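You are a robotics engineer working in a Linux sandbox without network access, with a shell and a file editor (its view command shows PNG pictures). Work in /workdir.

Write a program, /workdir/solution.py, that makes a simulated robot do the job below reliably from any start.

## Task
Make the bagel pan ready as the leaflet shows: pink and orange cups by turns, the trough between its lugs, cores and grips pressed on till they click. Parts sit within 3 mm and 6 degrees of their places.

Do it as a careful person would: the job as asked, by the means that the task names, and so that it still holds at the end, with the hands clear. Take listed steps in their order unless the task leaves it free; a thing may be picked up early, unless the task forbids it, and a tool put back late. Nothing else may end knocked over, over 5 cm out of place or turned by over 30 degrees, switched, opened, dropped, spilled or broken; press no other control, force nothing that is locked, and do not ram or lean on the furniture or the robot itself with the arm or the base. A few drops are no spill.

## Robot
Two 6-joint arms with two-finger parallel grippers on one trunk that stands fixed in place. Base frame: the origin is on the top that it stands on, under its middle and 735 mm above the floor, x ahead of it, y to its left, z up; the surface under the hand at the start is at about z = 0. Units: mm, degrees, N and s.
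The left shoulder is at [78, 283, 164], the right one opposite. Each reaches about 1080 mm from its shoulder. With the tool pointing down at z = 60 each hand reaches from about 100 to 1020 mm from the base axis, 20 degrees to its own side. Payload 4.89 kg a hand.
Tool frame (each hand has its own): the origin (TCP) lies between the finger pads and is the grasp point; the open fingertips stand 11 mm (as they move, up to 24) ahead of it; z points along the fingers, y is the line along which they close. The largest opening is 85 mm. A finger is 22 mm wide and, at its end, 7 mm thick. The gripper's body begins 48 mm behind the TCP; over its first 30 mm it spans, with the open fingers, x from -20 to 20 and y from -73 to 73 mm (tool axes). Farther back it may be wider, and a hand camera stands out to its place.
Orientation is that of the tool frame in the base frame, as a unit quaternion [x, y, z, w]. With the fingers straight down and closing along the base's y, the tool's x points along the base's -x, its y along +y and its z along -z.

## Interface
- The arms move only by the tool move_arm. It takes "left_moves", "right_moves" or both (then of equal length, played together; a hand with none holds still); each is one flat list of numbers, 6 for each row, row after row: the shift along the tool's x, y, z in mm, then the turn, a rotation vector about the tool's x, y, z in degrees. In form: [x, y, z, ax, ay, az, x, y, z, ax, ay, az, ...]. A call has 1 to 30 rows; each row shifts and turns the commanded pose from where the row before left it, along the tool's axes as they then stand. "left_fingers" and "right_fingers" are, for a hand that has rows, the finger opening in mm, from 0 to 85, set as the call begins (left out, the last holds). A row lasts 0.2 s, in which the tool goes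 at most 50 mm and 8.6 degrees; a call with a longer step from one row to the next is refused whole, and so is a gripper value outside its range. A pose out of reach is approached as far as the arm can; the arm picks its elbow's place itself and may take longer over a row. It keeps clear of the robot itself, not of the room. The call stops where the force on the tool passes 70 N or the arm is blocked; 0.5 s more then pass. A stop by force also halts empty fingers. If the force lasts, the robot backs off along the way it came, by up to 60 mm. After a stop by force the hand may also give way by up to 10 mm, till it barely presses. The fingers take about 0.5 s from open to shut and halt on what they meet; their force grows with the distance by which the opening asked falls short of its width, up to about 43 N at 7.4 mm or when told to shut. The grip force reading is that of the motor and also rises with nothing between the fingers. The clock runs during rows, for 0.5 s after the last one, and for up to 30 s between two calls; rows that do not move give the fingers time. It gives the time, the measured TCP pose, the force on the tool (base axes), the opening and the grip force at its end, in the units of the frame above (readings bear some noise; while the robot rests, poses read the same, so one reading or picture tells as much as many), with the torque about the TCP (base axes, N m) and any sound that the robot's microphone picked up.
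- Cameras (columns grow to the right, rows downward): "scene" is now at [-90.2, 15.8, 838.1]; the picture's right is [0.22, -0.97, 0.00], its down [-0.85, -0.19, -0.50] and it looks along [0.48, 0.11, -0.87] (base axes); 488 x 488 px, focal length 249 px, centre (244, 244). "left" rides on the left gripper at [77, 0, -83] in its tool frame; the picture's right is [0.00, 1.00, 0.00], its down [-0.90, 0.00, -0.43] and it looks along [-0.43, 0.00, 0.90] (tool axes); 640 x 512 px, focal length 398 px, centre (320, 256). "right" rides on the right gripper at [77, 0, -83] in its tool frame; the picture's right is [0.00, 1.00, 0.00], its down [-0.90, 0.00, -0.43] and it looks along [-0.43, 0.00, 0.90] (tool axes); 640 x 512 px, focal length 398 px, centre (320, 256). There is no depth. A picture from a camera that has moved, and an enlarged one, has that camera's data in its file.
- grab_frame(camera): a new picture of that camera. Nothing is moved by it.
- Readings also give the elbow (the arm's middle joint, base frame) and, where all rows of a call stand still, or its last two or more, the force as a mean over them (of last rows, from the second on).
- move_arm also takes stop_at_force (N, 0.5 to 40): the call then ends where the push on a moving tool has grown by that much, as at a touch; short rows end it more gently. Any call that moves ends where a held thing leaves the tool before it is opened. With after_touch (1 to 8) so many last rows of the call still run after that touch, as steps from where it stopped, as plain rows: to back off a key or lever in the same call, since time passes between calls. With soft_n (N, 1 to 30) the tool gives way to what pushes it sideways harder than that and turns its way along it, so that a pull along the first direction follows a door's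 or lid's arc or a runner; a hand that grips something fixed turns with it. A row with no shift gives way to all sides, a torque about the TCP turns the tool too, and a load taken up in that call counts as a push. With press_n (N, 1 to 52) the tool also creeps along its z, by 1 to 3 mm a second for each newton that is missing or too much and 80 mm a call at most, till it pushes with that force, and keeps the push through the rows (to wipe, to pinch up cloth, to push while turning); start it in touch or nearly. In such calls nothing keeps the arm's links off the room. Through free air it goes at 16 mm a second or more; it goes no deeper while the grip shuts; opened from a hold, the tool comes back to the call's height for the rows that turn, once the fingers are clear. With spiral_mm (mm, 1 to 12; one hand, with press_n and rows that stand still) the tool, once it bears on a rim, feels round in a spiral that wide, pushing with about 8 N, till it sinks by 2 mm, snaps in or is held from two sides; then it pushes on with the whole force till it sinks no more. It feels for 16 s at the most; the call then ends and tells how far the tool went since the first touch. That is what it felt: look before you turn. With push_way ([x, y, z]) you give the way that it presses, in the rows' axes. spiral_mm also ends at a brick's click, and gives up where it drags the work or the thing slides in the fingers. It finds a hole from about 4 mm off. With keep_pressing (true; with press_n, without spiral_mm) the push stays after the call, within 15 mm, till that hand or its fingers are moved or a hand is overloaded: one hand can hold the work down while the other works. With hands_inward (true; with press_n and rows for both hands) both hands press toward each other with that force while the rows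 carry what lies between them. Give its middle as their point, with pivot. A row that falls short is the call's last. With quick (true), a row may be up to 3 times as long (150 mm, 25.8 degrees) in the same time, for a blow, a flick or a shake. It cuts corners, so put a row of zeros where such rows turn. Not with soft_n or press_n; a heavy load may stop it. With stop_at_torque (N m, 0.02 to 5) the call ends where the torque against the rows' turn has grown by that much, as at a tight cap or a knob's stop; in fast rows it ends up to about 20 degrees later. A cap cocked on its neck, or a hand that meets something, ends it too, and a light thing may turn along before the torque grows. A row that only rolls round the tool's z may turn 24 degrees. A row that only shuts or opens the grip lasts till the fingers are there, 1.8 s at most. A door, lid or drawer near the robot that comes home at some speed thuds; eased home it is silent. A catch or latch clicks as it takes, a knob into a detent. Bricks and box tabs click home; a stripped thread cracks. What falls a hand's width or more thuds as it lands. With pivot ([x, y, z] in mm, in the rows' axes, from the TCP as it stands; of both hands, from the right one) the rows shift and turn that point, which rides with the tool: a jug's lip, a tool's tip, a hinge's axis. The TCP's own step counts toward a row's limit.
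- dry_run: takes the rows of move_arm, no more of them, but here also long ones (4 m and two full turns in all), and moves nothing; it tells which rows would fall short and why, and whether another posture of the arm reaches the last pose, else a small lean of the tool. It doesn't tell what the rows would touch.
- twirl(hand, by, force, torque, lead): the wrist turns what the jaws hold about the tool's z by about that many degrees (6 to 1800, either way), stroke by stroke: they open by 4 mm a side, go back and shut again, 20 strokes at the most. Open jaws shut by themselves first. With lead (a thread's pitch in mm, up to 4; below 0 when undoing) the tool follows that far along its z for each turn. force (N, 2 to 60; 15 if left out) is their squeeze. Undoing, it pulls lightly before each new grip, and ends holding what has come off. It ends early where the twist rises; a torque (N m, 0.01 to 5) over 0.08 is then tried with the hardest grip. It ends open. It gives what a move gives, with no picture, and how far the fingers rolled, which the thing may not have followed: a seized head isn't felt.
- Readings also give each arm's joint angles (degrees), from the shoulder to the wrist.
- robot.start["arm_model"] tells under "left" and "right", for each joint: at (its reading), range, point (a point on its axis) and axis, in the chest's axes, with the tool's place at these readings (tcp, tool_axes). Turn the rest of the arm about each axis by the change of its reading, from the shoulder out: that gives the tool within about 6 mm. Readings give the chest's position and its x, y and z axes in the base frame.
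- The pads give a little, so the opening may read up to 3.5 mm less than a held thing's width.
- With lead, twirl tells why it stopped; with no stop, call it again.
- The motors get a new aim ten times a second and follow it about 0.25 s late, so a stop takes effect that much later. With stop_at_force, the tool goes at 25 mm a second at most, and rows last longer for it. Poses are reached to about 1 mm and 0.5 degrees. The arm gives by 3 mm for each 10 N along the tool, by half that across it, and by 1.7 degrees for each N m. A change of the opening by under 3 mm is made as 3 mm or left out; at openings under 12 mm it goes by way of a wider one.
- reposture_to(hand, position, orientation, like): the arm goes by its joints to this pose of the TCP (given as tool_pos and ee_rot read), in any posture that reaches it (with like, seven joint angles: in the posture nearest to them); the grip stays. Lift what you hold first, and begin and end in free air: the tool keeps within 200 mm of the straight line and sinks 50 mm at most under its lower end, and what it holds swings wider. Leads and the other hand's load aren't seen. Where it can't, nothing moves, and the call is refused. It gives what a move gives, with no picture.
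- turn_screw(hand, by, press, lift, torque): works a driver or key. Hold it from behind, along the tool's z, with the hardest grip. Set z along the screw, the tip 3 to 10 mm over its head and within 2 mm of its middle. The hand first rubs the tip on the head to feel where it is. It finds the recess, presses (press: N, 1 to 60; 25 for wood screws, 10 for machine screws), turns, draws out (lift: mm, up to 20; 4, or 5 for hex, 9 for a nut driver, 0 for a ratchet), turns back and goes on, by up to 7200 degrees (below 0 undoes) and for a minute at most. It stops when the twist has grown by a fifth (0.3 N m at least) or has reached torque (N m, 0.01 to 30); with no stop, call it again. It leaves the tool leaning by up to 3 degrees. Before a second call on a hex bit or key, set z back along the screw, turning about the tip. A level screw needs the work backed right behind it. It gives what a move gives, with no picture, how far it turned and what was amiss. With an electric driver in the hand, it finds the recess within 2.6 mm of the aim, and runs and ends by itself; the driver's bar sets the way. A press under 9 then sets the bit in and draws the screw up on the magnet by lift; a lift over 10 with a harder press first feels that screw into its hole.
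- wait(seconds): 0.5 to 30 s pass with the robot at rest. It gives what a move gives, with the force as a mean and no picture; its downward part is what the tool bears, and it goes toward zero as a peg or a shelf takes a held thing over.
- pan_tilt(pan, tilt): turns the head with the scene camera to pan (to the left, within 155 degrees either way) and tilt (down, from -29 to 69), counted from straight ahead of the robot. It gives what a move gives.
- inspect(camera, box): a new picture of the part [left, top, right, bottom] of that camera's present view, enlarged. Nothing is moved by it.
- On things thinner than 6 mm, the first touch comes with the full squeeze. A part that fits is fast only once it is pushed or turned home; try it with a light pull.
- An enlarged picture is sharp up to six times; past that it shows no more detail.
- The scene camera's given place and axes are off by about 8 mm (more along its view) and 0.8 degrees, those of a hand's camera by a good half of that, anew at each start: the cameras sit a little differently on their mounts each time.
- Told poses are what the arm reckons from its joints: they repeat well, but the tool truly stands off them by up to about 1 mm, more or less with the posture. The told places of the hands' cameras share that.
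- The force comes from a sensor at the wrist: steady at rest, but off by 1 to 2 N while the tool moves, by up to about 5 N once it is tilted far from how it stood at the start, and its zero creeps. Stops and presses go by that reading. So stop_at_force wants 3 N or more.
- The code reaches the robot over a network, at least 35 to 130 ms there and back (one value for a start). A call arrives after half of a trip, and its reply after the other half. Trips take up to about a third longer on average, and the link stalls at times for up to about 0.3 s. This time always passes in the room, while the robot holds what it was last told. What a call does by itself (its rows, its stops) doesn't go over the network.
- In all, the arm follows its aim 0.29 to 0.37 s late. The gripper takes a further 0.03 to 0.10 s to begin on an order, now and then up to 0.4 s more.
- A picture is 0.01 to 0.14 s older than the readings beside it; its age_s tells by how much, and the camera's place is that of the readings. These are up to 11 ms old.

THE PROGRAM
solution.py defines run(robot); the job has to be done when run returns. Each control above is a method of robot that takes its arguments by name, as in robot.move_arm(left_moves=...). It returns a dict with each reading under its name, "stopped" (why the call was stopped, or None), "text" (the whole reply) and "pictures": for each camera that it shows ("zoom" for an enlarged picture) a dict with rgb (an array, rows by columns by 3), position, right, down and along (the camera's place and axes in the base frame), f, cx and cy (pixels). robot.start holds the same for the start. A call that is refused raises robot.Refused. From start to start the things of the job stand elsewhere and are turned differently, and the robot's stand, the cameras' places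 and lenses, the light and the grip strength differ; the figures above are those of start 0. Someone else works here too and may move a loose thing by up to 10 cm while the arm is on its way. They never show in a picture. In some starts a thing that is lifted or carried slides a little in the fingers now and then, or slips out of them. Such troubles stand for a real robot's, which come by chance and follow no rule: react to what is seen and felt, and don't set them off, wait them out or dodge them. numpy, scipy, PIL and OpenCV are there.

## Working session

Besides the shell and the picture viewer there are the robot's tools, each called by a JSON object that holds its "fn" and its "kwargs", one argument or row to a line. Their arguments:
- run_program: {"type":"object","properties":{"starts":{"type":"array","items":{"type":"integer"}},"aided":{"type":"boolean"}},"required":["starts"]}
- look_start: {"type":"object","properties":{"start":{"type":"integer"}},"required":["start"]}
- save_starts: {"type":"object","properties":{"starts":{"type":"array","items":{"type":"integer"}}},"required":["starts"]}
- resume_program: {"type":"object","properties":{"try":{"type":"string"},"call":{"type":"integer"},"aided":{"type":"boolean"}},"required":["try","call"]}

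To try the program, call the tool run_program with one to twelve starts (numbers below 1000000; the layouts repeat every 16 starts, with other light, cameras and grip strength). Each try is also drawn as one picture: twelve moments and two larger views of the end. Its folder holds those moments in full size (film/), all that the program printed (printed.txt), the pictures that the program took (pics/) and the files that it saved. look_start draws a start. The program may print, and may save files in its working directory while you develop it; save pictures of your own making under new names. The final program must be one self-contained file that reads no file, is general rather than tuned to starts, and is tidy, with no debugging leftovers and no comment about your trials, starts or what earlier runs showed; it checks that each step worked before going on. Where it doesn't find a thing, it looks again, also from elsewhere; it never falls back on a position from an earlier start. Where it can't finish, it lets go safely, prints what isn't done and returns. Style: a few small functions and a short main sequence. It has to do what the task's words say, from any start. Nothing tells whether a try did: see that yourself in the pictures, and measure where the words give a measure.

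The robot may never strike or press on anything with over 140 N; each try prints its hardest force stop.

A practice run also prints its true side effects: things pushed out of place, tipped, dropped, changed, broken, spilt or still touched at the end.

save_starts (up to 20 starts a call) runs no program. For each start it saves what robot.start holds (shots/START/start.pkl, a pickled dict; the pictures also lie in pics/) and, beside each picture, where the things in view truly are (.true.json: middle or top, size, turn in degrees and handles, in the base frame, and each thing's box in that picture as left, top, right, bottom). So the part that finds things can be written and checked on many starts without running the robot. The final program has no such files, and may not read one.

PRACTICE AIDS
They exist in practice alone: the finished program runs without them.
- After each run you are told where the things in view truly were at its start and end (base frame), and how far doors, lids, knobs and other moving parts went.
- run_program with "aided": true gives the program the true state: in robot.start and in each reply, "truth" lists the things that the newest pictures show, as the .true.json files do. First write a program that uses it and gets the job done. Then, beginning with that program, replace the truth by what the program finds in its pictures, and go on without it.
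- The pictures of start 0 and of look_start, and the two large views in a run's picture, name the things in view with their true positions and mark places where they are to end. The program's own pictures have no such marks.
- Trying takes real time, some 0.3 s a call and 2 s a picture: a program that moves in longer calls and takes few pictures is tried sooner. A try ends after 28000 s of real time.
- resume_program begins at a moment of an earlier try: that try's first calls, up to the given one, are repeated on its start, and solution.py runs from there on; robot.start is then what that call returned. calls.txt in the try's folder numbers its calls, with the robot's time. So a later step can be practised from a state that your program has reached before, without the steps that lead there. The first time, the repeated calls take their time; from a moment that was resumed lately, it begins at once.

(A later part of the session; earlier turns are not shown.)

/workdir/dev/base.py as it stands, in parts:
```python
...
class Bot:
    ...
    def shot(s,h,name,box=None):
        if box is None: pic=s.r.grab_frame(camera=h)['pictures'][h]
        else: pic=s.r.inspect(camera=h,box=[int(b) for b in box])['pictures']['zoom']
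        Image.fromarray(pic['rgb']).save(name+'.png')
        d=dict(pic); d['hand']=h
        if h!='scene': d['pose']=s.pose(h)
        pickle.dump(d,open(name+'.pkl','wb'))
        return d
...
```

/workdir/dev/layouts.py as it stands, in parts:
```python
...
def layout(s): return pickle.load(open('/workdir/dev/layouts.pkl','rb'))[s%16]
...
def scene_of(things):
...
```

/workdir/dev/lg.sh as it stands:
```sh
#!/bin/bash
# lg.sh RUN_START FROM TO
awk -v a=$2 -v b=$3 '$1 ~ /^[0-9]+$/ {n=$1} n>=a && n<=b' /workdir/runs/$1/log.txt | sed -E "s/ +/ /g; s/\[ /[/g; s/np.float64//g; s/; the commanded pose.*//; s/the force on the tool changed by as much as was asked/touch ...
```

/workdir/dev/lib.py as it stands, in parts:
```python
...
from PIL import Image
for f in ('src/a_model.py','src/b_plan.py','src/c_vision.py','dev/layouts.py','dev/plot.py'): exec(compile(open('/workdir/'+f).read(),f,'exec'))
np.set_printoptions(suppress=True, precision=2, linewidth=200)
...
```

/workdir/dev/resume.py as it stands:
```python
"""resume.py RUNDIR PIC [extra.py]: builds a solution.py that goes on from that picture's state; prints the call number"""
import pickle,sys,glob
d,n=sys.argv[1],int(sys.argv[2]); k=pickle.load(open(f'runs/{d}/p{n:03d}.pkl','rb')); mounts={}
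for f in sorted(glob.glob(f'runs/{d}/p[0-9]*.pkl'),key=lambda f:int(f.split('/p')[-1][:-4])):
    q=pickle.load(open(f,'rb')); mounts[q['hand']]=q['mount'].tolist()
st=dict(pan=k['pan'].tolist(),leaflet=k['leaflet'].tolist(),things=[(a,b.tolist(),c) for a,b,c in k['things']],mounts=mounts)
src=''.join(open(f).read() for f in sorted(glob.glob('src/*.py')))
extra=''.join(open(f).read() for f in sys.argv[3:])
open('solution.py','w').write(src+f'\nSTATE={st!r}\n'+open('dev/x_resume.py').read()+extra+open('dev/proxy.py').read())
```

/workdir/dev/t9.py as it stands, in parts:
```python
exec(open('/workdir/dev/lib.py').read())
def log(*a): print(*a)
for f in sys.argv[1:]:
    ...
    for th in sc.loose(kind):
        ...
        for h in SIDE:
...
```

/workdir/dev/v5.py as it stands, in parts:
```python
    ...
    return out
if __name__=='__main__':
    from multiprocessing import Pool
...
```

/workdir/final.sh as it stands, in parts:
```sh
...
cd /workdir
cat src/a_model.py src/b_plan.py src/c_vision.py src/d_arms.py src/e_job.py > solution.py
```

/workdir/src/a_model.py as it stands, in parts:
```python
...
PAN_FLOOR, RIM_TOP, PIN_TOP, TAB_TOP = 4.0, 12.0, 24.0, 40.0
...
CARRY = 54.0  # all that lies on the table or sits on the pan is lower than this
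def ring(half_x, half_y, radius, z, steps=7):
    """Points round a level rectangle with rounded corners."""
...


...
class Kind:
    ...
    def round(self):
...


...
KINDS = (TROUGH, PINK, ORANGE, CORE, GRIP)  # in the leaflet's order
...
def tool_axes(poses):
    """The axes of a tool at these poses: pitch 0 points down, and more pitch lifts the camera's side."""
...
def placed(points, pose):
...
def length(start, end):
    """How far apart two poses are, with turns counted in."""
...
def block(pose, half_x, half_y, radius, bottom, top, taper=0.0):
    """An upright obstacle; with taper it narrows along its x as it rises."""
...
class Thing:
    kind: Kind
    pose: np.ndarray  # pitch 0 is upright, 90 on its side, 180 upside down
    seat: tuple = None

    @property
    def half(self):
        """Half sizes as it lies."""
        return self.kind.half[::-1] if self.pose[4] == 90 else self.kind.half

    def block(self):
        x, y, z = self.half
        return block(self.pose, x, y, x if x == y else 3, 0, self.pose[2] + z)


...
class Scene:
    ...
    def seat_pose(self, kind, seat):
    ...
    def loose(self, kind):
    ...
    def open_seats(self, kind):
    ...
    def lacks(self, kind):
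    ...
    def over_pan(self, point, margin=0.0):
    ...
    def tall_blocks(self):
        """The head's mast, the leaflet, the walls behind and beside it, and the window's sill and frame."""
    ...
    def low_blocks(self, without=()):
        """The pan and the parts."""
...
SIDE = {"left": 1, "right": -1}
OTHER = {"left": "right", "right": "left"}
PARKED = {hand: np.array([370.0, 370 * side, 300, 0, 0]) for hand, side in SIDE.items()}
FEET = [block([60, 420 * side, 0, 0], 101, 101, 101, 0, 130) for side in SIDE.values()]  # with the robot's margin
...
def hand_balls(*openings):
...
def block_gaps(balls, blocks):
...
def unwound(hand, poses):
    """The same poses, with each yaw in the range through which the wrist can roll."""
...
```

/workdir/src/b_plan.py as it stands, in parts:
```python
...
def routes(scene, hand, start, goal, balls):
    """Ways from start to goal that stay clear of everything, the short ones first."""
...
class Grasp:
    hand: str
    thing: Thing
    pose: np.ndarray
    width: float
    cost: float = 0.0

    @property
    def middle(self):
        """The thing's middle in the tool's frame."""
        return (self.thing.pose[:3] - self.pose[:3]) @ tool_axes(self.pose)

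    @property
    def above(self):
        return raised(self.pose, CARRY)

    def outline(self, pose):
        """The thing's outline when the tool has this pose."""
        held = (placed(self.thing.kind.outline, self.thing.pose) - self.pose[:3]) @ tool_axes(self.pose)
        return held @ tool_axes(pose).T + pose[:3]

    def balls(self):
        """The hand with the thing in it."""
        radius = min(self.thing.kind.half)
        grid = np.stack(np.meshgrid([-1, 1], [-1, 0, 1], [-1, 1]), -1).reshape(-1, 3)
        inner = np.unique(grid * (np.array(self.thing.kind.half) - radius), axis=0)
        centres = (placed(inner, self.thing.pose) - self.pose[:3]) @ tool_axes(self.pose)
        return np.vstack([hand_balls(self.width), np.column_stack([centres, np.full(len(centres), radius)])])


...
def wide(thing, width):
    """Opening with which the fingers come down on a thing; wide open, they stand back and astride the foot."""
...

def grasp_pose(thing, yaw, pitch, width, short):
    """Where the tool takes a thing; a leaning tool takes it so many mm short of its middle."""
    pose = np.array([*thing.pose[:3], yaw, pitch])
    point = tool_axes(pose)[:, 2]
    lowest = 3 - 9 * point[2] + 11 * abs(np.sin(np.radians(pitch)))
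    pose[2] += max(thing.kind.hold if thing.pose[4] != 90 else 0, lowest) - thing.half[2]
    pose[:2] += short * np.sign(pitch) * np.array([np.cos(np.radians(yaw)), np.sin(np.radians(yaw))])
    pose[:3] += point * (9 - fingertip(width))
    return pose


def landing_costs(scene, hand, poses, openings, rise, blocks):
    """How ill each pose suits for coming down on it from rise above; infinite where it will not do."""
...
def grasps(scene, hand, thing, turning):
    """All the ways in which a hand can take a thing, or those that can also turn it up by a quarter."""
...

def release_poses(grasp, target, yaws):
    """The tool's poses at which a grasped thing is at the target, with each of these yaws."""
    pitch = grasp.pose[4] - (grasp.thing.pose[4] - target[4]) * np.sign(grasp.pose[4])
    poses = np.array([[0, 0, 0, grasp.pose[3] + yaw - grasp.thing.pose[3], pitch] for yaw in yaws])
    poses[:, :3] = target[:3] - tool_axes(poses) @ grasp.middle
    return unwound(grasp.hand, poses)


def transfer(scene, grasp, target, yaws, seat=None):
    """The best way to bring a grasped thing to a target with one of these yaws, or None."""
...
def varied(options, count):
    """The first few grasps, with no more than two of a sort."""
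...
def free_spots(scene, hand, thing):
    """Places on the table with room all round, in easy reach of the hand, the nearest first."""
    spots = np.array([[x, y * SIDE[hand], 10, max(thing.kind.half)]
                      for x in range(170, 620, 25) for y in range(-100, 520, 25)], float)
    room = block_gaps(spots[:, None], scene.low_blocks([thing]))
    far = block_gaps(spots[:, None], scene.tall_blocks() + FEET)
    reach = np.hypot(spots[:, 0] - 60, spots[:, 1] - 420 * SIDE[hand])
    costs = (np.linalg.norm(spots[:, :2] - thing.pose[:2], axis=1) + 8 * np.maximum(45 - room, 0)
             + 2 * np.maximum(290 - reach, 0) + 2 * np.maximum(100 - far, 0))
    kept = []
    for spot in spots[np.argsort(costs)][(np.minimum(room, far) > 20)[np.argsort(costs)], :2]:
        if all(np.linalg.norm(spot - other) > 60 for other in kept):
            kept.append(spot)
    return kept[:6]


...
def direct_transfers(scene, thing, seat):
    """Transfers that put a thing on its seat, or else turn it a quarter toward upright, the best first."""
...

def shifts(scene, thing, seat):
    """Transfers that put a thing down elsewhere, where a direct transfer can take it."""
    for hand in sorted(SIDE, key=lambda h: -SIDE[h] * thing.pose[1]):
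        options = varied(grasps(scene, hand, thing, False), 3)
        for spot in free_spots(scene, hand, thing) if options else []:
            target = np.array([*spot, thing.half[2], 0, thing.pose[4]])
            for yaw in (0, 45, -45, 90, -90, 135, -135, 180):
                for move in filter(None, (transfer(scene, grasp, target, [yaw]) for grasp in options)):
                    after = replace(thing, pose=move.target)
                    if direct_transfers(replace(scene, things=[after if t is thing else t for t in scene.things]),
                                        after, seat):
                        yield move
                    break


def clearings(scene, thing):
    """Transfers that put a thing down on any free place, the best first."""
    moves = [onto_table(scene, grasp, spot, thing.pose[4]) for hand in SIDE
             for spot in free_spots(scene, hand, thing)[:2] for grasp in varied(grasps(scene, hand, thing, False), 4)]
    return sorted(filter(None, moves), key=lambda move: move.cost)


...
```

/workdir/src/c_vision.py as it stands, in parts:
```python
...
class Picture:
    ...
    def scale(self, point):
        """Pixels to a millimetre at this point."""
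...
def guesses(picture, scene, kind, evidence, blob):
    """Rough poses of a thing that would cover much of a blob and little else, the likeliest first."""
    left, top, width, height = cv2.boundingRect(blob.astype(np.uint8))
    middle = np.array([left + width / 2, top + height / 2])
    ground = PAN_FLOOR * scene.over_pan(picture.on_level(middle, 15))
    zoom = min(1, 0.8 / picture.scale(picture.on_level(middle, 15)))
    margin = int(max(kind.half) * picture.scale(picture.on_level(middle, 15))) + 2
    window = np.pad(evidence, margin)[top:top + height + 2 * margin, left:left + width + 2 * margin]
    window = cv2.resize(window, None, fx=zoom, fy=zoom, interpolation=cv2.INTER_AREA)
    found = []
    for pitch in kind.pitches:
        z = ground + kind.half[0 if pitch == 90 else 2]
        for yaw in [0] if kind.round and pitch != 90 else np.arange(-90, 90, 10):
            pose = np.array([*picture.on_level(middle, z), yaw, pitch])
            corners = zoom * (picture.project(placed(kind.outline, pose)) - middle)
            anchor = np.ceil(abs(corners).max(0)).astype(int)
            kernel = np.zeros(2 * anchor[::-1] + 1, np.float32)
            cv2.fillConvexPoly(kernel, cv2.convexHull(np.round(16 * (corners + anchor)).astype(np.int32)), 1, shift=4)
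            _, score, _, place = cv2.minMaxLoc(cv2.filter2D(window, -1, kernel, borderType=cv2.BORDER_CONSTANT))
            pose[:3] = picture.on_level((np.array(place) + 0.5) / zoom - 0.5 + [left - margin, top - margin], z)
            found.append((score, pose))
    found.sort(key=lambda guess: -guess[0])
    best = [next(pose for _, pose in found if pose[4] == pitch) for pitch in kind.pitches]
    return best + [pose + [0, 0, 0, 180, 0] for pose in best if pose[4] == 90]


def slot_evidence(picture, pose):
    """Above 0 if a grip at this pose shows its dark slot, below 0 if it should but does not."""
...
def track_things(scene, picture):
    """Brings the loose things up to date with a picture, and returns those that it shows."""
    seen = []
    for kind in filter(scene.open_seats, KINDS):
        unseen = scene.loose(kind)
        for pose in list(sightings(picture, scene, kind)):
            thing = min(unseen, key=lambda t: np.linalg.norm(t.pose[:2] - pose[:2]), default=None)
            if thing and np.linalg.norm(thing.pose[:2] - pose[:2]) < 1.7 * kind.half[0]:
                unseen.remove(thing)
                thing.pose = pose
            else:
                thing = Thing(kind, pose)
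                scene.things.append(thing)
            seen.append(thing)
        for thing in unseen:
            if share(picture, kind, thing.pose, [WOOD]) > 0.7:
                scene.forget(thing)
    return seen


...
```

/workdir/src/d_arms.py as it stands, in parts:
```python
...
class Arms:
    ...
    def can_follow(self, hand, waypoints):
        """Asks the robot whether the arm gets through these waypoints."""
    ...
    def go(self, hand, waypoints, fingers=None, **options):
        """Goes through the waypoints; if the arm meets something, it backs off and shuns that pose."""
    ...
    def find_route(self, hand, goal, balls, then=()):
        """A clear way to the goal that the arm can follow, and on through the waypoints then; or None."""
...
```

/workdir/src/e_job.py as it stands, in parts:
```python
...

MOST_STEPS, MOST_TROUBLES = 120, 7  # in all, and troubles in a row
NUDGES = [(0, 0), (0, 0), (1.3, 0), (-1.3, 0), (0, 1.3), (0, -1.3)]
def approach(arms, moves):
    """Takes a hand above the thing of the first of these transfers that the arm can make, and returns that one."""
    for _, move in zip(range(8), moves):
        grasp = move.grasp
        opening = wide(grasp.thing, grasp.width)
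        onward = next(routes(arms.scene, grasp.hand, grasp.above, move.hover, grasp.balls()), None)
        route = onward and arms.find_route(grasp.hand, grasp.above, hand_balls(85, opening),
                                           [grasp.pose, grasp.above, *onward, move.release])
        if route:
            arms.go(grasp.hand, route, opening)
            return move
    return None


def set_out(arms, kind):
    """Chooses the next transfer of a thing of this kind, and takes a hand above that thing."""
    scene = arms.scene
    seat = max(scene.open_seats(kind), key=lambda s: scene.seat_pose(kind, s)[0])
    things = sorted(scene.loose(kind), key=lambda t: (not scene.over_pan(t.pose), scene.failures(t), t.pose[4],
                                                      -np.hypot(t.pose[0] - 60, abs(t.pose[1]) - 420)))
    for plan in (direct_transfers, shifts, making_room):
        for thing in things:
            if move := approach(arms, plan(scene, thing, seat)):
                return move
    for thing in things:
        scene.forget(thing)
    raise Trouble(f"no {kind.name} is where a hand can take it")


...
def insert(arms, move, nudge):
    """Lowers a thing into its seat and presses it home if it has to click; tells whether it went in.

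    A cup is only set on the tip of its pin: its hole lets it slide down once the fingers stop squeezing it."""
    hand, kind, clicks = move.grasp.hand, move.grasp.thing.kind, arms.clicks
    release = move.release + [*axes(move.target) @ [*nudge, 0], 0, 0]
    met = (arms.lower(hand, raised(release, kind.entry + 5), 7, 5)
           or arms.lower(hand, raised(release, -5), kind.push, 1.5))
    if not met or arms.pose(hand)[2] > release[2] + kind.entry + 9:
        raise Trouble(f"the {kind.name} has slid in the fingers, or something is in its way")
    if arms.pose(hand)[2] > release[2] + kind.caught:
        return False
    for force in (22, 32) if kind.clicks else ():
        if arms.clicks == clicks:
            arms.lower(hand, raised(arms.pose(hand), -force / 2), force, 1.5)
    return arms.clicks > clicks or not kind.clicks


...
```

```bash
cd /workdir && dev/lg.sh 028_start75 345 470 210 | grep -v " t[0-9]" | cut -c1-200
```

```text
345 dry right hand would fall short: row 9, 10, 11, 16, 17, 18, 19, 20, 21, 22 (row 9: the arm would meet the robot's body; short by 24.0 mm and 0.0 degrees; another posture of the arm reaches the las
346 dry right hand would fall short: row 9, 10, 11, 16, 17, 18, 19, 20, 21, 22 (row 9: the arm would meet the robot's body; short by 24.0 mm and 0.0 degrees; another posture of the arm reaches the las
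347 dry right hand would fall short: row 9, 10, 11, 16, 17, 18, 19, 20, 21, 22, 23, 24 (row 9: the arm would meet the robot's body; short by 25.0 mm and 0.0 degrees; another posture of the arm reaches
348 dry right hand would fall short: row 9, 10, 11, 16, 17, 18, 19, 20, 21, 22, 23, 24 (row 9: the arm would meet the robot's body; short by 25.0 mm and 0.0 degrees; another posture of the arm reaches
349 dry right hand would fall short: row 9, 10, 11, 16, 17, 18, 19, 20, 21, 22, 23, 24 (row 9: the arm would meet the robot's body; short by 25.0 mm and 0.0 degrees; another posture of the arm reaches
350 dry right hand would fall short: row 9, 10, 11, 16, 17, 18, 19, 20, 21, 22, 23, 24 (row 9: the arm would meet the robot's body; short by 25.0 mm and 0.0 degrees; another posture of the arm reaches
351 dry right hand would fall short: row 9, 10, 11, 15, 16, 17, 18, 19, 20, 21, 22 (row 9: the arm would meet the robot's body; short by 25.0 mm and 0.0 degrees; another posture of the arm reaches the
352 dry right hand would fall short: row 9, 10, 11, 15, 16, 17, 18, 19, 20, 21, 22 (row 9: the arm would meet the robot's body; short by 24.0 mm and 0.0 degrees; another posture of the arm reaches the
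353 dry right hand would fall short: row 9, 10, 11, 15, 16, 17, 18, 19, 20, 21, 22 (row 9: the arm would meet the robot's body; short by 24.0 mm and 0.0 degrees; another posture of the arm reaches the
354 dry right hand would fall short: row 9, 10, 11, 15, 16, 17, 18, 19, 20, 21, 22 (row 9: the arm would meet the robot's body; short by 24.0 mm and 0.0 degrees; another posture of the arm reaches the
355 dry right hand would fall short: row 9, 10, 11 (row 9: the arm would meet the robot's body; short by 25.0 mm and 0.0 degrees; another posture of the arm reaches the last pose)
356 dry right hand would fall short: row 9, 10, 11 (row 9: the arm would meet the robot's body; short by 24.0 mm and 0.0 degrees; another posture of the arm reaches the last pose)
357 dry right hand would fall short: row 9, 10, 11 (row 9: the arm would meet the robot's body; short by 24.0 mm and 0.0 degrees; another posture of the arm reaches the last pose)
358 dry right hand would fall short: row 9, 10, 11 (row 9: the arm would meet the robot's body; short by 24.0 mm and 0.0 degrees; another posture of the arm reaches the last pose)
359 dry right hand would fall short: row 9, 10, 11 (row 9: the arm would meet the robot's body; short by 25.0 mm and 0.0 degrees; another posture of the arm reaches the last pose)
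360 dry right hand would fall short: row 9, 10, 11 (row 9: the arm would meet the robot's body; short by 24.0 mm and 0.0 degrees; another posture of the arm reaches the last pose)
361 dry right hand would fall short: row 9, 10, 11 (row 9: the arm would meet the robot's body; short by 24.0 mm and 0.0 degrees; another posture of the arm reaches the last pose)
362 dry right hand would fall short: row 9, 10, 11 (row 9: the arm would meet the robot's body; short by 24.0 mm and 0.0 degrees; another posture of the arm reaches the last pose)
363 dry right hand would fall short: row 9, 10, 11 (row 9: the arm would meet the robot's body; short by 25.0 mm and 0.0 degrees; another posture of the arm reaches the last pose)
364 dry right hand would fall short: row 9, 10, 11, 16 (row 9: the arm would meet the robot's body; short by 25.0 mm and 0.0 degrees; another posture of the arm reaches the last pose)
365 dry right hand would fall short: row 9, 10, 11, 16 (row 9: the arm would meet the robot's body; short by 25.0 mm and 0.0 degrees; another posture of the arm reaches the last pose)
366 dry right hand would fall short: row 9, 10, 11, 16 (row 9: the arm would meet the robot's body; short by 25.0 mm and 0.0 degrees; another posture of the arm reaches the last pose)
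367 dry right hand would fall short: row 9, 10, 11, 15, 16, 17, 18, 19, 20, 21, 22, 23 (row 9: the arm would meet the robot's body; short by 25.0 mm and 0.0 degrees; another posture of the arm reaches
368 dry right hand would fall short: row 9, 10, 11, 15, 16, 17, 18, 19, 20, 21, 22, 23 (row 9: the arm would meet the robot's body; short by 25.0 mm and 0.0 degrees; another posture of the arm reaches
369 dry right hand would fall short: row 9, 10, 11, 15, 16, 17, 18, 19, 20, 21, 22, 23 (row 9: the arm would meet the robot's body; short by 25.0 mm and 0.0 degrees; another posture of the arm reaches
370 dry right hand would fall short: row 9, 10, 11, 15, 16, 17, 18, 19, 20, 21, 22, 23 (row 9: the arm would meet the robot's body; short by 26.0 mm and 0.0 degrees; another posture of the arm reaches
371 dry right hand would fall short: row 8, 9, 10 (row 8: the arm would meet the robot's body; short by 17.0 mm and 0.0 degrees; another posture of the arm reaches the last pose)
372 dry right hand would fall short: row 9, 10, 11 (row 9: the arm would meet the robot's body; short by 19.0 mm and 0.0 degrees; another posture of the arm reaches the last pose)
373 dry right hand would fall short: row 9, 10, 11 (row 9: the arm would meet the robot's body; short by 19.0 mm and 0.0 degrees; another posture of the arm reaches the last pose)
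374 dry right hand would fall short: row 9, 10, 11 (row 9: the arm would meet the robot's body; short by 19.0 mm and 0.0 degrees; another posture of the arm reaches the last pose)
375 dry right hand would fall short: row 8, 9, 10 (row 8: the arm would meet the robot's body; short by 17.0 mm and 0.0 degrees; another posture of the arm reaches the last pose)
376 dry right hand would fall short: row 9, 10, 11 (row 9: the arm would meet the robot's body; short by 19.0 mm and 0.0 degrees; another posture of the arm reaches the last pose)
377 dry right hand would fall short: row 9, 10, 11 (row 9: the arm would meet the robot's body; short by 19.0 mm and 0.0 degrees; another posture of the arm reaches the last pose)
378 dry right hand would fall short: row 9, 10, 11 (row 9: the arm would meet the robot's body; short by 19.0 mm and 0.0 degrees; another posture of the arm reaches the last pose)
379 dry right hand would fall short: row 8, 9, 10 (row 8: the arm would meet the robot's body; short by 17.0 mm and 0.0 degrees; another posture of the arm reaches the last pose)
380 dry right hand would fall short: row 9, 10, 11 (row 9: the arm would meet the robot's body; short by 19.0 mm and 0.0 degrees; another posture of the arm reaches the last pose)
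381 dry right hand would fall short: row 9, 10, 11 (row 9: the arm would meet the robot's body; short by 19.0 mm and 0.0 degrees; another posture of the arm reaches the last pose)
382 dry right hand would fall short: row 9, 10, 11 (row 9: the arm would meet the robot's body; short by 19.0 mm and 0.0 degrees; another posture of the arm reaches the last pose)
383 dry right hand would fall short: row 8, 9, 10 (row 8: the arm would meet the robot's body; short by 17.0 mm and 0.0 degrees; another posture of the arm reaches the last pose)
384 dry right hand would fall short: row 9, 10, 11 (row 9: the arm would meet the robot's body; short by 19.0 mm and 0.0 degrees; another posture of the arm reaches the last pose)
385 dry right hand would fall short: row 9, 10, 11 (row 9: the arm would meet the robot's body; short by 19.0 mm and 0.0 degrees; another posture of the arm reaches the last pose)
386 dry right hand would fall short: row 9, 10, 11 (row 9: the arm would meet the robot's body; short by 19.0 mm and 0.0 degrees; another posture of the arm reaches the last pose)
387 dry right hand would fall short: row 8, 9, 10 (row 8: the arm would meet the robot's body; short by 17.0 mm and 0.0 degrees; another posture of the arm reaches the last pose)
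388 dry right hand would fall short: row 9, 10, 11 (row 9: the arm would meet the robot's body; short by 19.0 mm and 0.0 degrees; another posture of the arm reaches the last pose)
389 dry right hand would fall short: row 9, 10, 11 (row 9: the arm would meet the robot's body; short by 19.0 mm and 0.0 degrees; another posture of the arm reaches the last pose)
390 dry right hand would fall short: row 9, 10, 11 (row 9: the arm would meet the robot's body; short by 19.0 mm and 0.0 degrees; another posture of the arm reaches the last pose)
391 dry right hand would fall short: row 8, 9, 10 (row 8: the arm would meet the robot's body; short by 17.0 mm and 0.0 degrees; another posture of the arm reaches the last pose)
392 dry right hand would fall short: row 9, 10, 11 (row 9: the arm would meet the robot's body; short by 19.0 mm and 0.0 degrees; another posture of the arm reaches the last pose)
393 dry right hand would fall short: row 9, 10, 11 (row 9: the arm would meet the robot's body; short by 19.0 mm and 0.0 degrees; another posture of the arm reaches the last pose)
394 dry right hand would fall short: row 9, 10, 11 (row 9: the arm would meet the robot's body; short by 19.0 mm and 0.0 degrees; another posture of the arm reaches the last pose)
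395 dry right hand would fall short: row 8, 9, 10 (row 8: the arm would meet the robot's body; short by 17.0 mm and 0.0 degrees; another posture of the arm reaches the last pose)
396 dry right hand would fall short: row 9, 10, 11 (row 9: the arm would meet the robot's body; short by 19.0 mm and 0.0 degrees; another posture of the arm reaches the last pose)
397 dry right hand would fall short: row 9, 10, 11 (row 9: the arm would meet the robot's body; short by 19.0 mm and 0.0 degrees; another posture of the arm reaches the last pose)
398 dry right hand would fall short: row 9, 10, 11 (row 9: the arm would meet the robot's body; short by 19.0 mm and 0.0 degrees; another posture of the arm reaches the last pose)
399 dry right hand would fall short: row 8, 9, 10 (row 8: the arm would meet the robot's body; short by 17.0 mm and 0.0 degrees; another posture of the arm reaches the last pose)
400 dry right hand would fall short: row 9, 10, 11 (row 9: the arm would meet the robot's body; short by 19.0 mm and 0.0 degrees; another posture of the arm reaches the last pose)
401 dry right hand would fall short: row 9, 10, 11 (row 9: the arm would meet the robot's body; short by 19.0 mm and 0.0 degrees; another posture of the arm reaches the last pose)
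402 dry right hand would fall short: row 9, 10, 11 (row 9: the arm would meet the robot's body; short by 19.0 mm and 0.0 degrees; another posture of the arm reaches the last pose)
TROUBLE no core is where a hand can take it
405 look right [269.73 -46.4 180.03 -0.01 24.99] centre core [260.0, -45.0, 26.0] yaw -89.0 tilt 0 rel [-56.13 2.09 144.08]
refind [200.27 -45.56 0. 0.41 0. ] True
seated trough [0.59 -0.2 0. -0.11 0. ] 0.98 0.0
seated pink cup [-0.78 0.63 0. 1.13 0. ] 0.98 0.0
408 look right [197.41 -328.52 229.24 59.92 25.03] centre core [160.0, -393.0, 10.0] yaw 3.0 tilt 90 rel [-26.1 -1.51 229.16]
409 dry right hand would fall short: row 6, 7, 8, 14, 15, 16, 17, 18, 19, 20 (row 6: the arm would meet the robot's body; short by 23.0 mm and 0.0 degrees; another posture of the arm reaches the last 
410 dry right hand would fall short: row 6, 7, 8, 14, 15, 16, 17, 18, 19, 20 (row 6: the arm would meet the robot's body; short by 23.0 mm and 0.0 degrees; another posture of the arm reaches the last 
411 dry right hand would fall short: row 6, 7, 8, 14, 15, 16, 17, 18, 19, 20 (row 6: the arm would meet the robot's body; short by 23.0 mm and 0.0 degrees; another posture of the arm reaches the last 
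412 dry right hand would fall short: row 7, 8, 9, 15, 16, 17, 18, 19, 20, 21 (row 7: the arm would meet the robot's body; short by 23.0 mm and 0.0 degrees; another posture of the arm reaches the last 
413 dry right hand would fall short: row 6, 7, 8, 13, 14, 15, 16, 17, 18, 19 (row 6: the arm would meet the robot's body; short by 23.0 mm and 0.0 degrees; another posture of the arm reaches the last 
414 dry right hand would fall short: row 6, 7, 8, 13, 14, 15, 16, 17, 18, 19 (row 6: the arm would meet the robot's body; short by 23.0 mm and 0.0 degrees; another posture of the arm reaches the last 
415 dry right hand would fall short: row 6, 7, 8, 13, 14, 15, 16, 17, 18, 19 (row 6: the arm would meet the robot's body; short by 23.0 mm and 0.0 degrees; another posture of the arm reaches the last 
416 dry right hand would fall short: row 7, 8, 9, 14, 15, 16, 17, 18, 19, 20 (row 7: the arm would meet the robot's body; short by 23.0 mm and 0.0 degrees; another posture of the arm reaches the last 
417 dry right hand would fall short: row 6, 7, 8, 13, 14, 15, 16, 17, 18, 19, 20, 21 (row 6: the arm would meet the robot's body; short by 24.0 mm and 0.0 degrees; another posture of the arm reaches t
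418 dry right hand would fall short: row 6, 7, 8, 13, 14, 15, 16, 17, 18, 19, 20, 21 (row 6: the arm would meet the robot's body; short by 24.0 mm and 0.0 degrees; another posture of the arm reaches t
419 dry right hand would fall short: row 6, 7, 8, 13, 14, 15, 16, 17, 18, 19, 20, 21 (row 6: the arm would meet the robot's body; short by 24.0 mm and 0.0 degrees; another posture of the arm reaches t
420 dry right hand would fall short: row 6, 7, 8, 13, 14, 15, 16, 17, 18, 19, 20, 21 (row 6: the arm would meet the robot's body; short by 24.0 mm and 0.0 degrees; another posture of the arm reaches t
421 dry right hand would fall short: row 6, 7, 8, 12, 13, 14, 15, 16, 17, 18, 19 (row 6: the arm would meet the robot's body; short by 23.0 mm and 0.0 degrees; another posture of the arm reaches the l
422 dry right hand would fall short: row 6, 7, 8, 12, 13, 14, 15, 16, 17, 18, 19 (row 6: the arm would meet the robot's body; short by 23.0 mm and 0.0 degrees; another posture of the arm reaches the l
423 dry right hand would fall short: row 6, 7, 8, 12, 13, 14, 15, 16, 17, 18, 19 (row 6: the arm would meet the robot's body; short by 23.0 mm and 0.0 degrees; another posture of the arm reaches the l
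424 dry right hand would fall short: row 7, 8, 9, 13, 14, 15, 16, 17, 18, 19, 20 (row 7: the arm would meet the robot's body; short by 23.0 mm and 0.0 degrees; another posture of the arm reaches the l
425 dry right hand would fall short: row 6, 7, 8 (row 6: the arm would meet the robot's body; short by 23.0 mm and 0.0 degrees; another posture of the arm reaches the last pose)
426 dry right hand would fall short: row 6, 7, 8 (row 6: the arm would meet the robot's body; short by 23.0 mm and 0.0 degrees; another posture of the arm reaches the last pose)
427 dry right hand would fall short: row 6, 7, 8 (row 6: the arm would meet the robot's body; short by 23.0 mm and 0.0 degrees; another posture of the arm reaches the last pose)
428 dry right hand would fall short: row 7, 8, 9 (row 7: the arm would meet the robot's body; short by 23.0 mm and 0.0 degrees; another posture of the arm reaches the last pose)
429 dry right hand would fall short: row 6, 7, 8 (row 6: the arm would meet the robot's body; short by 23.0 mm and 0.0 degrees; another posture of the arm reaches the last pose)
430 dry right hand would fall short: row 6, 7, 8 (row 6: the arm would meet the robot's body; short by 23.0 mm and 0.0 degrees; another posture of the arm reaches the last pose)
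431 dry right hand would fall short: row 6, 7, 8 (row 6: the arm would meet the robot's body; short by 23.0 mm and 0.0 degrees; another posture of the arm reaches the last pose)
432 dry right hand would fall short: row 7, 8, 9 (row 7: the arm would meet the robot's body; short by 23.0 mm and 0.0 degrees; another posture of the arm reaches the last pose)
433 dry right hand would fall short: row 6, 7, 8 (row 6: the arm would meet the robot's body; short by 24.0 mm and 0.0 degrees; another posture of the arm reaches the last pose)
434 dry right hand would fall short: row 6, 7, 8 (row 6: the arm would meet the robot's body; short by 24.0 mm and 0.0 degrees; another posture of the arm reaches the last pose)
435 dry right hand would fall short: row 6, 7, 8 (row 6: the arm would meet the robot's body; short by 24.0 mm and 0.0 degrees; another posture of the arm reaches the last pose)
436 dry right hand would fall short: row 6, 7, 8 (row 6: the arm would meet the robot's body; short by 24.0 mm and 0.0 degrees; another posture of the arm reaches the last pose)
437 dry right hand would fall short: row 6, 7, 8 (row 6: the arm would meet the robot's body; short by 23.0 mm and 0.0 degrees; another posture of the arm reaches the last pose)
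438 dry right hand would fall short: row 6, 7, 8 (row 6: the arm would meet the robot's body; short by 23.0 mm and 0.0 degrees; another posture of the arm reaches the last pose)
439 dry right hand would fall short: row 6, 7, 8 (row 6: the arm would meet the robot's body; short by 23.0 mm and 0.0 degrees; another posture of the arm reaches the last pose)
440 dry right hand would fall short: row 7, 8, 9 (row 7: the arm would meet the robot's body; short by 23.0 mm and 0.0 degrees; another posture of the arm reaches the last pose)
MOVE core right [159.52 -394.03 9.5 2.67 90. ] [177.1 -393.21 26.94 2.67 50. ] -> [345. -375. 9.5 -45. 90. ] [357.44 -387.44 26.94 -45. 50. ] None 87
443 look right [176.86 -393.3 80.9 2.63 49.98] centre core [160.0, -393.0, 10.0] yaw 3.0 tilt 90 rel [-43.73 0.86 58.01]
452 look right [357.69 -387.72 81.18 -45.01 50.05] centre core [345.0, -375.0, 65.0] yaw 41.0 tilt 90 rel [-1.2 -0. 24.48]
457 look right [357.75 -388.24 80.82 -44.92 50.22] centre core [348.0, -372.0, 9.0] yaw 44.0 tilt 90 rel [-43.28 4.75 59.47]
MOVE core right [347.58 -372.31 9.5 -45.81 90. ] [356.01 -380.99 26.94 -45.81 50. ] -> [395. -425. 17. -75. 0.] [390.49 -408.15 29.1 -75. -40. ] None 15
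460 look right [356.01 -380.99 80.96 -45.76 50.03] centre core [348.0, -372.0, 9.0] yaw 44.0 tilt 90 rel [-47.53 0.44 55.4 ]
468 look right [390.44 -408.12 83.21 -75.01 -40.04] centre core [394.0, -424.0, 70.0] yaw 75.0 tilt 0 rel [-4.63 -0.59 20.77]
```

```bash
cd /workdir && python3 - <<'EOF'
def sub(f,a,b):
    s=open(f).read(); assert s.count(a)==1,(f,a,s.count(a)); open(f,'w').write(s.replace(a,b))
A,B,C,D,E=['src/'+n for n in ('a_model.py','b_plan.py','c_vision.py','d_arms.py','e_job.py')]
sub(A,"""    seat: tuple = None

    @property
    def half""","""    seat: tuple = None
    close: bool = False  # whether its pose comes from a close look

    @property
    def half""")
sub(C,"""            thing = min(unseen, key=lambda t: np.linalg.norm(t.pose[:2] - pose[:2]), default=None)
            if thing and np.linalg.norm(thing.pose[:2] - pose[:2]) < 1.7 * kind.half[0]:
                unseen.remove(thing)
                thing.pose = pose
            else:
                thing = Thing(kind, pose)
                scene.things.append(thing)
            seen.append(thing)
""","""            thing = min(unseen, key=lambda t: np.linalg.norm(t.pose[:2] - pose[:2]), default=None)
            if thing and np.linalg.norm(thing.pose[:2] - pose[:2]) < 1.7 * kind.half[0]:
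                unseen.remove(thing)
            else:
                thing = Thing(kind, pose)
                scene.things.append(thing)
            close = picture.scale(pose) > picture.shot["f"] / 200
            if close or not thing.close:
                thing.pose, thing.close = pose, close
            seen.append(thing)
""")
sub(B,"""    cost: float = 0.0

    @property
    def middle""","""    cost: float = 0.0
    refused: bool = False  # by the robot, as out of reach

    @property
    def middle""")
sub(B,'''def grasp_pose(thing, yaw, pitch, width, short):
    """Where the tool takes a thing; a leaning tool takes it so many mm short of its middle."""
    pose = np.array([*thing.pose[:3], yaw, pitch])
    point = tool_axes(pose)[:, 2]
    lowest = 3 - 9 * point[2] + 11 * abs(np.sin(np.radians(pitch)))
    pose[2] += max(thing.kind.hold if thing.pose[4] != 90 else 0, lowest) - thing.half[2]
''','''def grasp_pose(thing, yaw, pitch, width, short, floor):
    """Where the tool takes a thing, with the fingers above floor; leaning, it takes it so far short of its middle."""
    pose, base = np.array([*thing.pose[:3], yaw, pitch]), thing.pose[2] - thing.half[2]
    point = tool_axes(pose)[:, 2]
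    lowest = max(base + 3, floor) - 9 * point[2] + 11 * abs(np.sin(np.radians(pitch)))
    pose[2] = max(base + thing.kind.hold * (thing.pose[4] != 90), lowest)
''')
s=open(B).read()
i=s.index("    found = []\n    for width, shy in"); j=s.index("def release_poses")
s=s[:i]+'''    found = []
    for shy, floor in [(0, 0), (6, 0), (6, RIM_TOP + 2)][:1 if turning else 2 + scene.over_pan(thing.pose, 20)]:
        for width in {w for *_, w in ways if w < 70}:
            poses = unwound(hand, np.array([
                grasp_pose(thing, thing.pose[3] + turn, pitch, width,
                           max(17.5 - x, 0) if turning else shy * (abs(pitch) >= 30), floor)
                for turn, pitch, w in ways if w == width]))
            costs = landing_costs(scene, hand, poses, (wide(thing, width), width), CARRY, scene.low_blocks([thing]))
            costs += (0 if turning else abs(poses[:, 4]) + 10 * (poses[:, 4] < 0)) + 15 * (width > 2 * min(x, y))
            costs += 0.05 * abs(poses[:, 3]) + 40 * (thing.pose[1] * SIDE[hand] < -100) + shy + 5 * floor
            costs += sum(60 * (length(poses, pose) < 25) for pose in scene.failed)
            found += [Grasp(hand, thing, pose, width, cost) for pose, cost in zip(poses, costs) if cost < np.inf]
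        if any(grasp.cost < 60 for grasp in found):
            break
    return sorted(found, key=lambda grasp: grasp.cost)


'''+s[j:]
open(B,'w').write(s)
sub(B,"scene.tall_blocks() + FEET)\n    reach","scene.tall_blocks() + FEET + scene.low_blocks()[:1])\n    reach")
s=open(B).read()
i=s.index("def shifts("); j=s.index("def clearings")
s=s[:i]+'''def sure_transfers(scene, thing, seat):
    """Direct transfers in which leaning fingers neither tip a soft thing nor turn one so near the pan that it could
    fall on it."""
    def risky(move):
        if move.seat:
            return thing.kind.gives and abs(move.grasp.pose[4]) > 30
        return any(scene.over_pan(point, 50) for point in np.linspace(thing.pose, move.target, 4)[1:])
    return [move for move in direct_transfers(scene, thing, seat) if not risky(move)]


def shifts(scene, thing, seat):
    """Transfers that put a thing down elsewhere, where a sure transfer can take it."""
    for hand in sorted(SIDE, key=lambda h: -SIDE[h] * thing.pose[1]):
        options = varied(grasps(scene, hand, thing, False), 10)
        for spot in free_spots(scene, hand, thing) if options else []:
            target = np.array([*spot, thing.half[2], 0, thing.pose[4]])
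            for yaw in (0, 45, -45, 90, -90, 135, -135, 180):
                moves = (transfer(scene, grasp, target, [yaw]) for grasp in [g for g in options if not g.refused][:3])
                if move := next(filter(None, moves), None):
                    after = replace(thing, pose=move.target)
                    if sure_transfers(replace(scene, things=[after if t is thing else t for t in scene.things]),
                                      after, seat):
                        yield move


'''+s[j:]
open(B,'w').write(s)
s=open(E).read()
i=s.index("    for _, move in zip(range(8), moves):"); j=s.index("def set_out")
s=s[:i]+'''    for _, move in zip(range(16), (move for move in moves if not move.grasp.refused)):
        grasp = move.grasp
        opening = wide(grasp.thing, grasp.width)
        route = arms.find_route(grasp.hand, grasp.above, hand_balls(85, opening), [grasp.pose])
        grasp.refused = not route
        onward = route and next(routes(arms.scene, grasp.hand, grasp.above, move.hover, grasp.balls()), None)
        if onward and arms.can_follow(grasp.hand, [*route, *onward, move.release]):
            arms.go(grasp.hand, route, opening)
            return move
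    return None


'''+s[j:]
open(E,'w').write(s)
sub(E,"(direct_transfers, shifts, making_room)","(sure_transfers, shifts, direct_transfers, making_room)")
sub(E,"kind.entry + 9:","kind.entry + 2.5:")
sub(E,"= 120, 7 ","= 150, 11 ")
EOF
cat > dev/t10.py <<'EOF'
"""Offline planning of whole jobs, optionally with one thing moved: t10.py N_PER_LAYOUT layouts..."""
exec(open('/workdir/dev/lib.py').read())
def simulate(sc,verbose):
    cur={h:PARKED[h] for h in SIDE}; out=''
    for kind in KINDS:
        n=0
        while sc.open_seats(kind):
            n+=1; t0=time.time()
            if n>20: return False,out+' LOOP'
            seat=max(sc.open_seats(kind),key=lambda s:sc.seat_pose(kind,s)[0])
            things=sorted(sc.loose(kind),key=lambda t:(not sc.over_pan(t.pose),t.pose[4],-np.hypot(t.pose[0]-60,abs(t.pose[1])-420)))
            def workable(m):
                h=m.grasp.hand
                r1=next(routes(sc,h,cur[h],m.grasp.above,hand_balls(85,wide(m.grasp.thing,m.grasp.width))),None)
                m.grasp.refused=not r1
                return bool(r1 and next(routes(sc,h,m.grasp.above,m.hover,m.grasp.balls()),None))
            best=None
            for plan in (sure_transfers,shifts,direct_transfers,making_room):
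                for t in things:
                    best=next((m for _,m in zip(range(16),(m for m in plan(sc,t,seat) if not m.grasp.refused)) if workable(m)),None)
                    if best: break
                if best: break
            if not best: return False,out+f' FAIL {kind.name} {[t.pose for t in things]} {seat} pan {sc.pan} leaflet {sc.leaflet}'
            g=best.grasp
            out+=' '+kind.name[0]+g.hand[0].upper()+{'sure_transfers':'' if best.seat else '*','shifts':'S','direct_transfers':'D!','making_room':'M!'}[plan.__name__]+(f'({time.time()-t0:.0f}s)' if time.time()-t0>4 else '')
            if verbose: print(kind.name,plan.__name__,g.hand,g.thing.pose,g.pose,best.target,round(best.cost))
            g.thing.pose=best.target; g.thing.seat=best.seat; cur[g.hand]=best.hover; cur[OTHER[g.hand]]=PARKED[OTHER[g.hand]]
    return True,out
def moved(sc,rng,pan):
    for _ in range(200):
        d=rng.uniform(30,100); a=rng.uniform(0,2*np.pi); ch=np.array([d*np.cos(a),d*np.sin(a),0,rng.uniform(-30,30),0])
        hard=sc.tall_blocks()+[block(f,75,75,75,0,100) for f in FEET]
        if pan:
            pts=np.column_stack([placed(ring(104,160,18,10),sc.pan+ch),np.zeros(28)])
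            s2=replace(sc,pan=sc.pan+ch)
            if block_gaps(pts,hard)>15 and not any(s2.over_pan(t.pose,max(t.half[:2])+15) for t in sc.things): sc.pan=sc.pan+ch; return 'pan',sc.pan
        else:
            t=sc.things[rng.integers(len(sc.things))]; p=t.pose+ch
            if block_gaps(np.array([[*p[:2],5,max(t.half[:2])]]),hard+sc.low_blocks([t]))>10: t.pose=p; return t.kind.name,p
    return None,None
if __name__=='__main__':
    n=int(sys.argv[1])
    for s in map(int,sys.argv[2:]):
        for k in range(max(n,1)):
            sc=scene_of(layout(s)); t0=time.time()
            if any(sc.lacks(kk) for kk in KINDS): print(s,'incomplete',[(kk.name,len(sc.loose(kk))) for kk in KINDS]); break
            what=moved(sc,np.random.default_rng(1000*s+k),k%4==3) if n>0 else ''
            ok,out=simulate(sc,n<0); print(s,k,'ok' if ok else 'BAD',*what,out,f'{time.time()-t0:.0f}s',flush=True)
EOF
(python3 dev/t10.py 0 0 1 2 3 4 5 6 7 > /tmp/a.txt 2>&1 &); python3 dev/t10.py 0 8 9 10 11 12 13 14 15; sleep 5; cat /tmp/a.txt; python3 dev/t9.py runs/028_start72/p328.pkl
```

```text
8 0 ok  tR pL pL pL oL oL oL cR cR cR cR cR cRS cR* cR gR gR* gR 5s
9 0 ok  tR pL pL pL oL oL oL cR cR cR cR cR* cR cR* cR gR gRS gR* gR 5s
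10 0 ok  tR pL pL pL oL oL oL cR cR cR cR cR cR* cR gR gR 4s
11 0 ok  tR pL pL pL oL oL oL cR cR cR cR cR* cR cRS cR* cR gR gRS gR* gR 4s
12 0 ok  tR pL pL pLS pL oL oL oL cR cR cR cR cRS cR* cR cRS cR* cR gR gL 5s
13 0 ok  tR pL pL pL oL oL oL cR cR cR cR cR cR* cR gR gR 3s
14 0 ok  tR pL pL pL oL oL oL cR cR cR cR cR cR gR gR* gR 3s
15 0 ok  tR pL pL pL oL oL oL cR cR cR cR cR* cR cR* cR gR gR* gR 5s
0 0 ok  tR pL pL pL oL oL oL cL cR cR cR cR cR* cR gR gR 4s
1 0 ok  tR pL pL pL oL oL oL cR cR cR cR cR* cR cR* cR gR gRS gR* gR 5s
2 0 ok  tR pL pL pL oL oL oL cR cR cR cR cR cR* cR gR gR* gRS gL 5s
3 0 ok  tR pL pL pL oL oL oL cR cR cR* cR cR* cR cRS cR* cR cRS cR* cR gR gR 5s
4 0 ok  tR pL pL pL oL oL oL cR cR cR cR cR cRS cR* cR gR gR 4s
5 0 ok  tR pL pL pL oL oL oL cR cR cR cR cR cR* cR gR gR 3s
6 0 ok  tR pL pL pL oL oL oL cR cR cR cR cL* cL cR* cR gR gR 4s
7 0 ok  tR pL pL pL oL oL oL cR cR cR cR cR* cR cR* cR gR gRS gR* gR 5s
runs/028_start72/p328.pkl core [('g', [462.0, -181.0, 13.0, 77.0, 0.0]), ('g', [522.0, -264.0, 9.0, -10.0, 90.0])]
```

```bash
cd /workdir && python3 dev/resume.py 028_start72 322; cat dev/x_resume.py; sed -n 318,326p runs/028_start72/calls.txt | cut -c1-150; (nohup python3 dev/t10.py 12 0 1 2 3 4 5 6 7 8 9 10 11 12 13 14 15 > /tmp/mc.txt 2>&1 &)
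```

```text
def run(robot):
    robot.start['pictures'] = {h: robot.grab_frame(camera=h)['pictures'][h] for h in SIDE}
    r = robot.wait(seconds=0.5); r['pictures'] = robot.start['pictures']; robot.start = r
    KN = {k.name: k for k in KINDS}
    scene = Scene(np.array(STATE['pan']), np.array(STATE['leaflet']), [Thing(KN[n], np.array(p), s) for n, p, s in STATE['things']])
    arms = Arms(robot, scene)
    arms.mounts = {h: np.array(m) for h, m in STATE['mounts'].items()}
    try:
        fit_all(arms)
    except Trouble as trouble:
        print("Not done:", trouble)
318 480.7 s move_arm
319 482.3 s move_arm
320 483.4 s move_arm
321 485.1 s move_arm
322 485.2 s grab_frame
323 485.6 s dry_run
324 487.9 s move_arm
325 488.0 s grab_frame
326 488.8 s dry_run
```

{"fn": "resume_program", "kwargs": {
  "try": "028_start72",
  "call": 322,
  "aided": true
}}

```text
start 72: the program ran to its end; ended at 586 s after 71 calls; force stops 0; side effects: none; picture: runs/029_start72/film.png
truly, at the start (base frame, mm): bagel pan middle [341.0, 11.0, 20.0], turned 90.0 degrees; pink ring cup middle [213.0, 252.0, 12.0], turned -69.0 degrees; orange ring cup middle [373.0, 233.0, 12.0], turned -106.0 degrees; pink ring cup middle [401.0, 325.0, 12.0], turned -92.0 degrees; orange ring cup middle [230.0, 351.0, 12.0], turned -95.0 degrees; pink ring cup middle [497.0, 188.0, 12.0], turned -91.0 degrees; orange ring cup middle [600.0, 314.0, 12.0], turned -56.0 degrees; steam trough middle [429.0, -300.0, 12.0], turned -82.0 degrees; centre core middle [188.0, -147.0, 17.0], turned -85.0 degrees; centre core middle [182.0, -250.0, 17.0], turned -76.0 degrees; centre core middle [170.0, -303.0, 17.0], turned -61.0 degrees; centre core middle [282.0, -219.0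, 10.0], turned 42.0 degrees; centre core middle [345.0, -272.0, 17.0], turned -80.0 degrees; centre core middle [232.0, -342.0, 17.0], turned -86.0 degrees; handle grip middle [463.0, -181.0, 13.0], turned -103.0 degrees; handle grip middle [523.0, -263.0, 9.0], turned 170.0 degrees
truly, at the end (base frame, mm): bagel pan middle [341.0, 11.0, 20.0], turned 90.0 degrees; pink ring cup middle [280.0, -77.0, 16.0], turned -51.0 degrees; orange ring cup middle [401.0, -78.0, 16.0], turned -118.0 degrees; pink ring cup middle [282.0, 99.0, 16.0], turned -95.0 degrees; orange ring cup middle [281.0, 11.0, 16.0], turned -68.0 degrees; pink ring cup middle [401.0, 10.0, 16.0], turned -94.0 degrees; orange ring cup middle [402.0, 98.0, 16.0], turned -58.0 degrees; steam trough middle [340.0, 11.0, 16.0], turned -90.0 degrees; centre core middle [400.0, -78.0, 26.0], turned -86.0 degrees; centre core middle [281.0, 11.0, 26.0], turned -79.0 degrees; centre core middle [245.0, -107.0, 18.0], turned -144.0 degrees; centre core middle [281.0, 99.0, 26.0], turned -90.0 degrees; handle grip middle [463.0, -181.0, 13.0], turned -103.0 degrees; handle grip middle [523.0, -263.0, 9.0], turned 170.0 degrees; leaflet middle [644.0, 6.0, 133.0], turned -89.0 degrees
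Not done: the core has to be taken another way
```

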